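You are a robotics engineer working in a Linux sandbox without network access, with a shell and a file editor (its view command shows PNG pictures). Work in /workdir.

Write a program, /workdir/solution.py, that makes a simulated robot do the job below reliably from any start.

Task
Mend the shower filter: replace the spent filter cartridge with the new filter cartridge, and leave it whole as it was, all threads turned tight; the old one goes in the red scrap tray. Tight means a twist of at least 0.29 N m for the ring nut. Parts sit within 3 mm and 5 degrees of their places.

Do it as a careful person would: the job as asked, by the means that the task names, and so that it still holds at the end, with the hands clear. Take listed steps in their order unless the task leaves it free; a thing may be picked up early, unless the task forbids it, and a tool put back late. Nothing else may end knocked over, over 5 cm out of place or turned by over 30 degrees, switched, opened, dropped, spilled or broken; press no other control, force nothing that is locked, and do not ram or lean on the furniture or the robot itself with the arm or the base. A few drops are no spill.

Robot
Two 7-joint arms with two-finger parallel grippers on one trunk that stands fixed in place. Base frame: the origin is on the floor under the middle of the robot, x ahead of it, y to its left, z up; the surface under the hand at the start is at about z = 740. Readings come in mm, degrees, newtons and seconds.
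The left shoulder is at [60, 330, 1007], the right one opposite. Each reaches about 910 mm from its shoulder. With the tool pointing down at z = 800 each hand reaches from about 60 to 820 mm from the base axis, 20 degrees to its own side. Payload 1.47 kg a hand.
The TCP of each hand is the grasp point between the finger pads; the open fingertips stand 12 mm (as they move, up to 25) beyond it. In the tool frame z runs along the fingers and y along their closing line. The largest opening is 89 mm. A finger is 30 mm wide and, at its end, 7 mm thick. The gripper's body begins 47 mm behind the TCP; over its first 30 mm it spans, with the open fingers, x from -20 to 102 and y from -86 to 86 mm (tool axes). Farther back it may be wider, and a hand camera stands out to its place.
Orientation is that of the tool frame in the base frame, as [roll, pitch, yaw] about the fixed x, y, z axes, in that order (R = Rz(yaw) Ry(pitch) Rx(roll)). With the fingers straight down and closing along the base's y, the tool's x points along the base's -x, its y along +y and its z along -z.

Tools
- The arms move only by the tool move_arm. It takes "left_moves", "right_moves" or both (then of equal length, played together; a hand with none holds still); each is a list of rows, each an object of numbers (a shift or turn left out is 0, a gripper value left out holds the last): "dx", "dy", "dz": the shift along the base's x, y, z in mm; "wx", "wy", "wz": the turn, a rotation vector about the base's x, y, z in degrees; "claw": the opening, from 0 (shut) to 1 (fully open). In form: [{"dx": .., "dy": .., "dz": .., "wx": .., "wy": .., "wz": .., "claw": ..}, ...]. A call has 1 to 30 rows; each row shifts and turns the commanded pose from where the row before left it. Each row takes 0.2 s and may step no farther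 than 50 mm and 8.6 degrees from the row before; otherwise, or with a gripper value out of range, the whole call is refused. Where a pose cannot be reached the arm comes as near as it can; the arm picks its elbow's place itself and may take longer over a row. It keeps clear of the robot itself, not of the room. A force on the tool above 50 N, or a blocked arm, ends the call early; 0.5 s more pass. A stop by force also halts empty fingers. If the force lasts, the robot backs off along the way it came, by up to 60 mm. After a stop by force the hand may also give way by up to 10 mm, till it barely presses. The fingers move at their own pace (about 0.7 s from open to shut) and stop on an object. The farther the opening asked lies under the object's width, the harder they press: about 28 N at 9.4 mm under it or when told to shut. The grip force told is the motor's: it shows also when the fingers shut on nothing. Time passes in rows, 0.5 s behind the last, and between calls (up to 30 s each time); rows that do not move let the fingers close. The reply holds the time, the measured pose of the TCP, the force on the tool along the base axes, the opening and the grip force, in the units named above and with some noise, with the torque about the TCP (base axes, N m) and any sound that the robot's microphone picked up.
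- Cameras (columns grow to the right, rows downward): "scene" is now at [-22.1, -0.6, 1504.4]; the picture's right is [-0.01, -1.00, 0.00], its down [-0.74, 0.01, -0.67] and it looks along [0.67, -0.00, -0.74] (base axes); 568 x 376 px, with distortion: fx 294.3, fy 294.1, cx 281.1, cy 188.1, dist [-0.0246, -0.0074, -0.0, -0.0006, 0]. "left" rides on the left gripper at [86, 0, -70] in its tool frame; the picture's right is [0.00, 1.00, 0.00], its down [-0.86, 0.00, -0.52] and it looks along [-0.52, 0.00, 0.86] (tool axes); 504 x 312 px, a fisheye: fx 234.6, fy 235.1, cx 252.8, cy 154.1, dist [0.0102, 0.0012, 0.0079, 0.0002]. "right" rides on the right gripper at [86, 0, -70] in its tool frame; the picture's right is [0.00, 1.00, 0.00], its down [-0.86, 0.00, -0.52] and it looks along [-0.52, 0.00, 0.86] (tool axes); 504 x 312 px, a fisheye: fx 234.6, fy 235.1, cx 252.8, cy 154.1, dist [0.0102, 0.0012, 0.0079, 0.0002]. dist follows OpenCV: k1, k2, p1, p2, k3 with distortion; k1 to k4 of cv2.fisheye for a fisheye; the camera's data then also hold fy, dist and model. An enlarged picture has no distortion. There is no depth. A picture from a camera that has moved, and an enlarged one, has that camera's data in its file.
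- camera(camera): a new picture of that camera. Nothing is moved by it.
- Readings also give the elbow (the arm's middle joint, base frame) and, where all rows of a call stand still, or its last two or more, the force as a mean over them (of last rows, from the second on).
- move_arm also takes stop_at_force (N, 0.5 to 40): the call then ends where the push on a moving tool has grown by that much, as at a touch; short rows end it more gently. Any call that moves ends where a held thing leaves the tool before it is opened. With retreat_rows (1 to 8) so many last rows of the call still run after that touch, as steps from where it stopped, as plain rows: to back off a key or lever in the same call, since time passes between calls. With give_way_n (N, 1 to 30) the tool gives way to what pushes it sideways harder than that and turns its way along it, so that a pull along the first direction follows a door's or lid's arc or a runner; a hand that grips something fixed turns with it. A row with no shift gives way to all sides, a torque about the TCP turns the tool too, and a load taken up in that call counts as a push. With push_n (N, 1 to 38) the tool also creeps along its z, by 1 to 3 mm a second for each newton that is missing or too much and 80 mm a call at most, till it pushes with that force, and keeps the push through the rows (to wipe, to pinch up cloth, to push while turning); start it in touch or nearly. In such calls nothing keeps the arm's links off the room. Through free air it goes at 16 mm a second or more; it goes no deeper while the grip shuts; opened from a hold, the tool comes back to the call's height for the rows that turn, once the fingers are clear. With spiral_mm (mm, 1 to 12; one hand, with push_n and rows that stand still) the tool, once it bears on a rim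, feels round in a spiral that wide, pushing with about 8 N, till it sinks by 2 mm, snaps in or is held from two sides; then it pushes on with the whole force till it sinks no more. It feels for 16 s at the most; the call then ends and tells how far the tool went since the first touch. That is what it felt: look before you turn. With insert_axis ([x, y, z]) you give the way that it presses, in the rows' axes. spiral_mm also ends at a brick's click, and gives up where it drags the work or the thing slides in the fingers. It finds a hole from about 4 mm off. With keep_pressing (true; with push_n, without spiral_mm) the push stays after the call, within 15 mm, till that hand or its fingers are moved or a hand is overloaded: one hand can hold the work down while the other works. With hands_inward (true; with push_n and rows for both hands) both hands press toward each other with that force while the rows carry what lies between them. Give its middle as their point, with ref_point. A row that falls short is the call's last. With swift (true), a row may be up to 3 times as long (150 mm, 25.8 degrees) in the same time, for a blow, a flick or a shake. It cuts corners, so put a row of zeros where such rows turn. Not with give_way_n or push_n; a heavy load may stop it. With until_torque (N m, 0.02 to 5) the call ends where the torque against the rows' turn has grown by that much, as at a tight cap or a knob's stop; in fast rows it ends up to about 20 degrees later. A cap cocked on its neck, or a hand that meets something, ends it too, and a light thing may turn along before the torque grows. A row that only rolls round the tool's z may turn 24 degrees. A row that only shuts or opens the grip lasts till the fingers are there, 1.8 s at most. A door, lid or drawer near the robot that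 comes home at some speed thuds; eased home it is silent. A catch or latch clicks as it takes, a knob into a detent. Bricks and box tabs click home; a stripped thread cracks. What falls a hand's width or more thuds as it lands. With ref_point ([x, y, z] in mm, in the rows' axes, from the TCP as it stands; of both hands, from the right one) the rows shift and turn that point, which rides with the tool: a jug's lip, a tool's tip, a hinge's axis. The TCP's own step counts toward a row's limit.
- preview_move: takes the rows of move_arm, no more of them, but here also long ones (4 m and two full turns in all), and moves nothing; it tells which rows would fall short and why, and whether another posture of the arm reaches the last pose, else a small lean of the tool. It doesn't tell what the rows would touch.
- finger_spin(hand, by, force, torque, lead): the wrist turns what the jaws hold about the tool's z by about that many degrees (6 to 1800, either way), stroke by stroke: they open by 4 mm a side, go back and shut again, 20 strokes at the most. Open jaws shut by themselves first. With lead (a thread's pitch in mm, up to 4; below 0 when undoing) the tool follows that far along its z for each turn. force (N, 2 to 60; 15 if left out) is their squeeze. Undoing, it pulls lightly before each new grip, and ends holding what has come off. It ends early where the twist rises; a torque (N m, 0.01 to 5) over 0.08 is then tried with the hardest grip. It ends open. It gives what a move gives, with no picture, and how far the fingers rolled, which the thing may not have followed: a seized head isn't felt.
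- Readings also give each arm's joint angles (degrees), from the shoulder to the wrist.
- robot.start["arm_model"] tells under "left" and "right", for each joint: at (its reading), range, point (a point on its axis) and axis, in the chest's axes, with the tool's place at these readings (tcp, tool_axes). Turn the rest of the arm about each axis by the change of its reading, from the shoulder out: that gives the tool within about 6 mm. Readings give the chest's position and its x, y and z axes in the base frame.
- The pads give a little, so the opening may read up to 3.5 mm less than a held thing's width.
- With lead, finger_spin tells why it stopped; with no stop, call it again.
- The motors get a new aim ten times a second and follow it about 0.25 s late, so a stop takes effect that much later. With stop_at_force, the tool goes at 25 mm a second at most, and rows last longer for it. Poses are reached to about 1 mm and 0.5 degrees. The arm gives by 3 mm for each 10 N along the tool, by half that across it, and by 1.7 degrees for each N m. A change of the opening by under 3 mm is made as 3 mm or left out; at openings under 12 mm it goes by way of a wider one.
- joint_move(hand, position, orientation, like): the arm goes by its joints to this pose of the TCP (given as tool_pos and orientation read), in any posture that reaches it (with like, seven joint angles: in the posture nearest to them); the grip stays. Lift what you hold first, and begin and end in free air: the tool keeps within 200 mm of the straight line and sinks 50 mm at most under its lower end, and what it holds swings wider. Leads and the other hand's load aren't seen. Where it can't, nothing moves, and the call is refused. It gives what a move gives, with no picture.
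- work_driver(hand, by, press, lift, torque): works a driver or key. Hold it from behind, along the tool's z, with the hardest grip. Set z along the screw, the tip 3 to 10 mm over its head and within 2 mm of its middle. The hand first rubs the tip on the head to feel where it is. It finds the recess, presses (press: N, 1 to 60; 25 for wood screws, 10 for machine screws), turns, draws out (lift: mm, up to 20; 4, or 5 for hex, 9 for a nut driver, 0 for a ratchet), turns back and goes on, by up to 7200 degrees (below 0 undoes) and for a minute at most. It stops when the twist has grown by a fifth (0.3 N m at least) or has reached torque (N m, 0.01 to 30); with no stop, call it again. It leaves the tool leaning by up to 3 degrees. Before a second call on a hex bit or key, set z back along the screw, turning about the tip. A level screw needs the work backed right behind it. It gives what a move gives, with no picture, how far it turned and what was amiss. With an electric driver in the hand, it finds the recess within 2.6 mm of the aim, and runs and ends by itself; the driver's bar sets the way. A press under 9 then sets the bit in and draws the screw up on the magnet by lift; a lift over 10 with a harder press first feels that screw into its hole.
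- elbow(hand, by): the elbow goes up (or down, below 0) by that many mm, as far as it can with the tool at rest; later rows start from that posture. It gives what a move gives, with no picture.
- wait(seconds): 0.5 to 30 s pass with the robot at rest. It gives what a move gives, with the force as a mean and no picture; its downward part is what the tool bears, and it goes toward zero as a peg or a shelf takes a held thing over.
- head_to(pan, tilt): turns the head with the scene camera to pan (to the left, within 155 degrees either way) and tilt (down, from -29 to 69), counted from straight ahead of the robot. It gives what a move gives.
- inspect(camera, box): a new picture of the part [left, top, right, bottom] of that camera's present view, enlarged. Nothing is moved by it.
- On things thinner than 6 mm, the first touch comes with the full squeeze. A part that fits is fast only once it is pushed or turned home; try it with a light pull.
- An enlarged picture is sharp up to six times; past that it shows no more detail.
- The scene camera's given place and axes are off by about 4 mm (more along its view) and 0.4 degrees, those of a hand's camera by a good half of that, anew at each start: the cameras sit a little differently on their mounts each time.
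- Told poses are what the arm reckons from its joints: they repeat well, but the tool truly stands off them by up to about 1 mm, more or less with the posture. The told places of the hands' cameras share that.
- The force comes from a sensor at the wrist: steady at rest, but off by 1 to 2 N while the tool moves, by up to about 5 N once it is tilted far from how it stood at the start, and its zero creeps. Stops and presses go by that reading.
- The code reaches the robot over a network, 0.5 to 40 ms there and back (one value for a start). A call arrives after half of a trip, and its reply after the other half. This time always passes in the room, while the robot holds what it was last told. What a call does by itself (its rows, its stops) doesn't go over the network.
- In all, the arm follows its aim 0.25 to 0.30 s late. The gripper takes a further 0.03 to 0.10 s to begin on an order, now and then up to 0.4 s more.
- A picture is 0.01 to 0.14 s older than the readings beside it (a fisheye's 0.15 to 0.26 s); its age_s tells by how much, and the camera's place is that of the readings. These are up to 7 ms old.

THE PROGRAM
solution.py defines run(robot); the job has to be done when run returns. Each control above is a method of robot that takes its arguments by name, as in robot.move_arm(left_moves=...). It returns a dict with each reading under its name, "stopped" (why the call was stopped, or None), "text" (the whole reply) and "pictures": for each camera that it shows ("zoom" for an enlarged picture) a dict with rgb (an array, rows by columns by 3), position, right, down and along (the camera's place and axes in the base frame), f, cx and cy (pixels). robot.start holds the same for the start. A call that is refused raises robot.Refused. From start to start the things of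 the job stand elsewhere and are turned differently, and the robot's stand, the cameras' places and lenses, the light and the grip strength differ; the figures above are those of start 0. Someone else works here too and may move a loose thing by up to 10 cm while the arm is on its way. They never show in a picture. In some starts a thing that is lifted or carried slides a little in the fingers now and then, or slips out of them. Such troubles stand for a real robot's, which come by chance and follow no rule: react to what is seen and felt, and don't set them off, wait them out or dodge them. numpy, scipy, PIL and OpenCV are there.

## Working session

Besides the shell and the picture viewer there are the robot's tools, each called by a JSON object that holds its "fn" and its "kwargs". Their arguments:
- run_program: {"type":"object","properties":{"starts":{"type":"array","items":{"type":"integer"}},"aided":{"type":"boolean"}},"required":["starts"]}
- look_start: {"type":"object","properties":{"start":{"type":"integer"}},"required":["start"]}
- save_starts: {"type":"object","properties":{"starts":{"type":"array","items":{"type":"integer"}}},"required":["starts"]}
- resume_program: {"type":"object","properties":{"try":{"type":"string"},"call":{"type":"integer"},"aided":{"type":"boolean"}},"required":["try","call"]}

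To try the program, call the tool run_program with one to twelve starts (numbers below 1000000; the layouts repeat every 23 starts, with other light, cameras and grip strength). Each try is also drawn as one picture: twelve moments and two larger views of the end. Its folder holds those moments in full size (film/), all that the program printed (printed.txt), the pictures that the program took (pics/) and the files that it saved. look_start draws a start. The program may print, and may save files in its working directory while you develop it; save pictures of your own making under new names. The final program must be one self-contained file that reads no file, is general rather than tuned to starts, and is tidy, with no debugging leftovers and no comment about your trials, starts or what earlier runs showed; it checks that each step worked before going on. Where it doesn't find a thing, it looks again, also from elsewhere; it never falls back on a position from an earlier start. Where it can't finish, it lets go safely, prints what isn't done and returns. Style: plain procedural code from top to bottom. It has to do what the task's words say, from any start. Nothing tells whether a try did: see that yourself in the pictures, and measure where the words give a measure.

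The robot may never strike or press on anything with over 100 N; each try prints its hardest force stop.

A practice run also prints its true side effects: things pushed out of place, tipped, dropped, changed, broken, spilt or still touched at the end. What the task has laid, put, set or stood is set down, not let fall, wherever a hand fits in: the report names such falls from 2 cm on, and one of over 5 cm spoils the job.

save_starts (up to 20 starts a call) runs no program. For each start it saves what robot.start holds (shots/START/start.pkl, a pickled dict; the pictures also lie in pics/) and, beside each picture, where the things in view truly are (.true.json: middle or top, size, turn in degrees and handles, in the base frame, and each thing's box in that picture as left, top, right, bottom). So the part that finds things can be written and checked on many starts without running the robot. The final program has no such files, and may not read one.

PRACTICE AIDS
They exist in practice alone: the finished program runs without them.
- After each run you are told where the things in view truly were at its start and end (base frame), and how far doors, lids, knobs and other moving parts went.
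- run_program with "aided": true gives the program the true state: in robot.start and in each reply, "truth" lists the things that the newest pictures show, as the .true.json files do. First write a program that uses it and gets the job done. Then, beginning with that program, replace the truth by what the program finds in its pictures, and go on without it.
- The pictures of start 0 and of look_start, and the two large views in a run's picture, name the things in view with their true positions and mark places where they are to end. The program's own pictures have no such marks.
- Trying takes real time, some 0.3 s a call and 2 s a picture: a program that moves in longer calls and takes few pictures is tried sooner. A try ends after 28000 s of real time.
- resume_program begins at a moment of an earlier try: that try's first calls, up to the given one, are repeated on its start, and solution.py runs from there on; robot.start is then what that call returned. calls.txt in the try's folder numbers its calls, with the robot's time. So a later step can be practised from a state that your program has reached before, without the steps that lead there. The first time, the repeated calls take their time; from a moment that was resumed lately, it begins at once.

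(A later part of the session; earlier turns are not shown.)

View /workdir/runs/087_start3055/film.png

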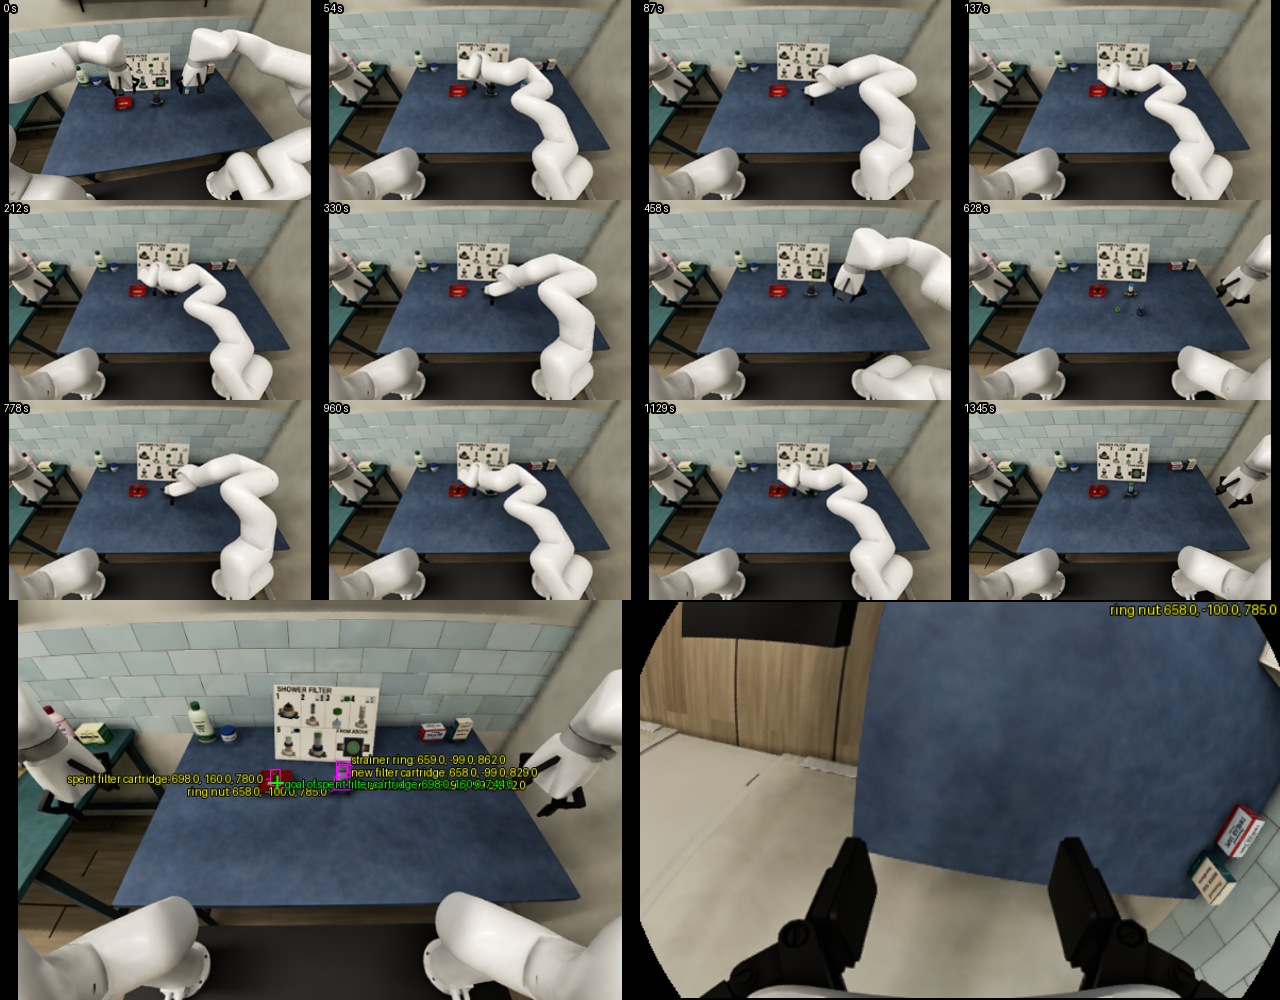

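```bash
cd /workdir && sed -n 210,232p runs/087_start3055/calls.txt | awk '{printf "%s %s %.1f %s\n",$1,$2,$2-p,$4; p=$2}'; cat > solution.py <<'EOF'
def run(robot):
    r = robot.start
    print(r['time_s'], r['right_tool_pos'], r['right_orientation'], r['right_wrist_force'], r['right_ft_torque'], r['right_gripper_width'], r['right_joint angles'], r['stopped'])
EOF
```

```text
210 375.3 375.3 move_arm
211 378.1 2.8 move_arm
212 379.0 0.9 move_arm
213 380.4 1.4 move_arm
214 383.2 2.8 move_arm
215 384.3 1.1 move_arm
216 386.3 2.0 move_arm
217 389.1 2.8 move_arm
218 390.1 1.0 move_arm
219 391.2 1.1 move_arm
220 394.0 2.8 move_arm
221 395.2 1.2 move_arm
222 396.8 1.6 move_arm
223 399.7 2.9 move_arm
224 400.6 0.9 move_arm
225 401.8 1.2 move_arm
226 404.6 2.8 move_arm
227 405.7 1.1 move_arm
228 406.9 1.2 move_arm
229 408.7 1.8 move_arm
230 411.4 2.7 move_arm
231 413.5 2.1 joint_move
232 413.5 0.0 inspect
```

{"fn": "resume_program", "kwargs": {"try": "087_start3055", "call": 227}}

```text
start 3055: the program ran to its end; ended at 406 s after 0 calls; force stops 1, the hardest at 50 N; side effects: sf ring is still touched; picture: runs/088_start3055/film.png
truly, at the start (base frame, mm): new filter cartridge middle [736.0, -369.0, 776.0], turned 14.0 degrees; strainer ring middle [658.0, -100.0, 862.0], turned -90.0 degrees; clear filter dome middle [658.0, -100.0, 832.0], turned -90.0 degrees; ring nut middle [658.0, -100.0, 785.0], turned -90.0 degrees; spent filter cartridge middle [658.0, -100.0, 829.0], turned -90.0 degrees; scrap top [698.0, 160.0, 744.0], turned -90.0 degrees; red scrap tray middle [698.0, 160.0, 752.0], turned -90.0 degrees
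truly, at the end (base frame, mm): new filter cartridge middle [736.0, -369.0, 776.0], turned 14.0 degrees; strainer ring middle [658.0, -100.0, 862.0], turned -90.0 degrees; clear filter dome middle [658.0, -100.0, 832.0], turned -90.0 degrees; ring nut middle [658.0, -100.0, 793.0], turned -66.0 degrees; spent filter cartridge middle [658.0, -100.0, 829.0], turned -90.0 degrees; scrap top [698.0, 160.0, 744.0], turned -90.0 degrees; shower filter leaflet middle [924.0, -41.0, 873.0], turned -95.0 degrees; red scrap tray middle [698.0, 160.0, 752.0], turned -90.0 degrees
405.7 [649.7, -98.2, 818.2] [178.9, 45.1, 177.5] [1.9, -0.5, 3.4] [0.07, 0.05, 0.03] 58.0 [33.0, 31.2, -14.2, 109.5, -100.7, 10.0, -57.2] stopped in row 3 (right hand): the force on the tool passed its limit at 50 N (the readings are from after the stop); the commanded pose is now the measured one
```

```bash
cd /workdir && cp dev/final_v5.py solution.py && cmp solution.py runs/087_start3055/solution.py && cmp solution.py runs/086_start3036/solution.py && echo "solution.py is the tested file" && wc -l solution.py && grep -n -i -E "truth|debug|trial|open\(|imwrite|pickle|earlier|start [0-9]" solution.py; grep -n "print(" solution.py
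```

```text
solution.py is the tested file
1442 solution.py
1421:            print(f'Setback: {trouble}.')
1431:    print(f"Not done: {'; '.join(undone)}." if undone else 'Done: the cartridge is replaced and the ring nut is tight.')
```

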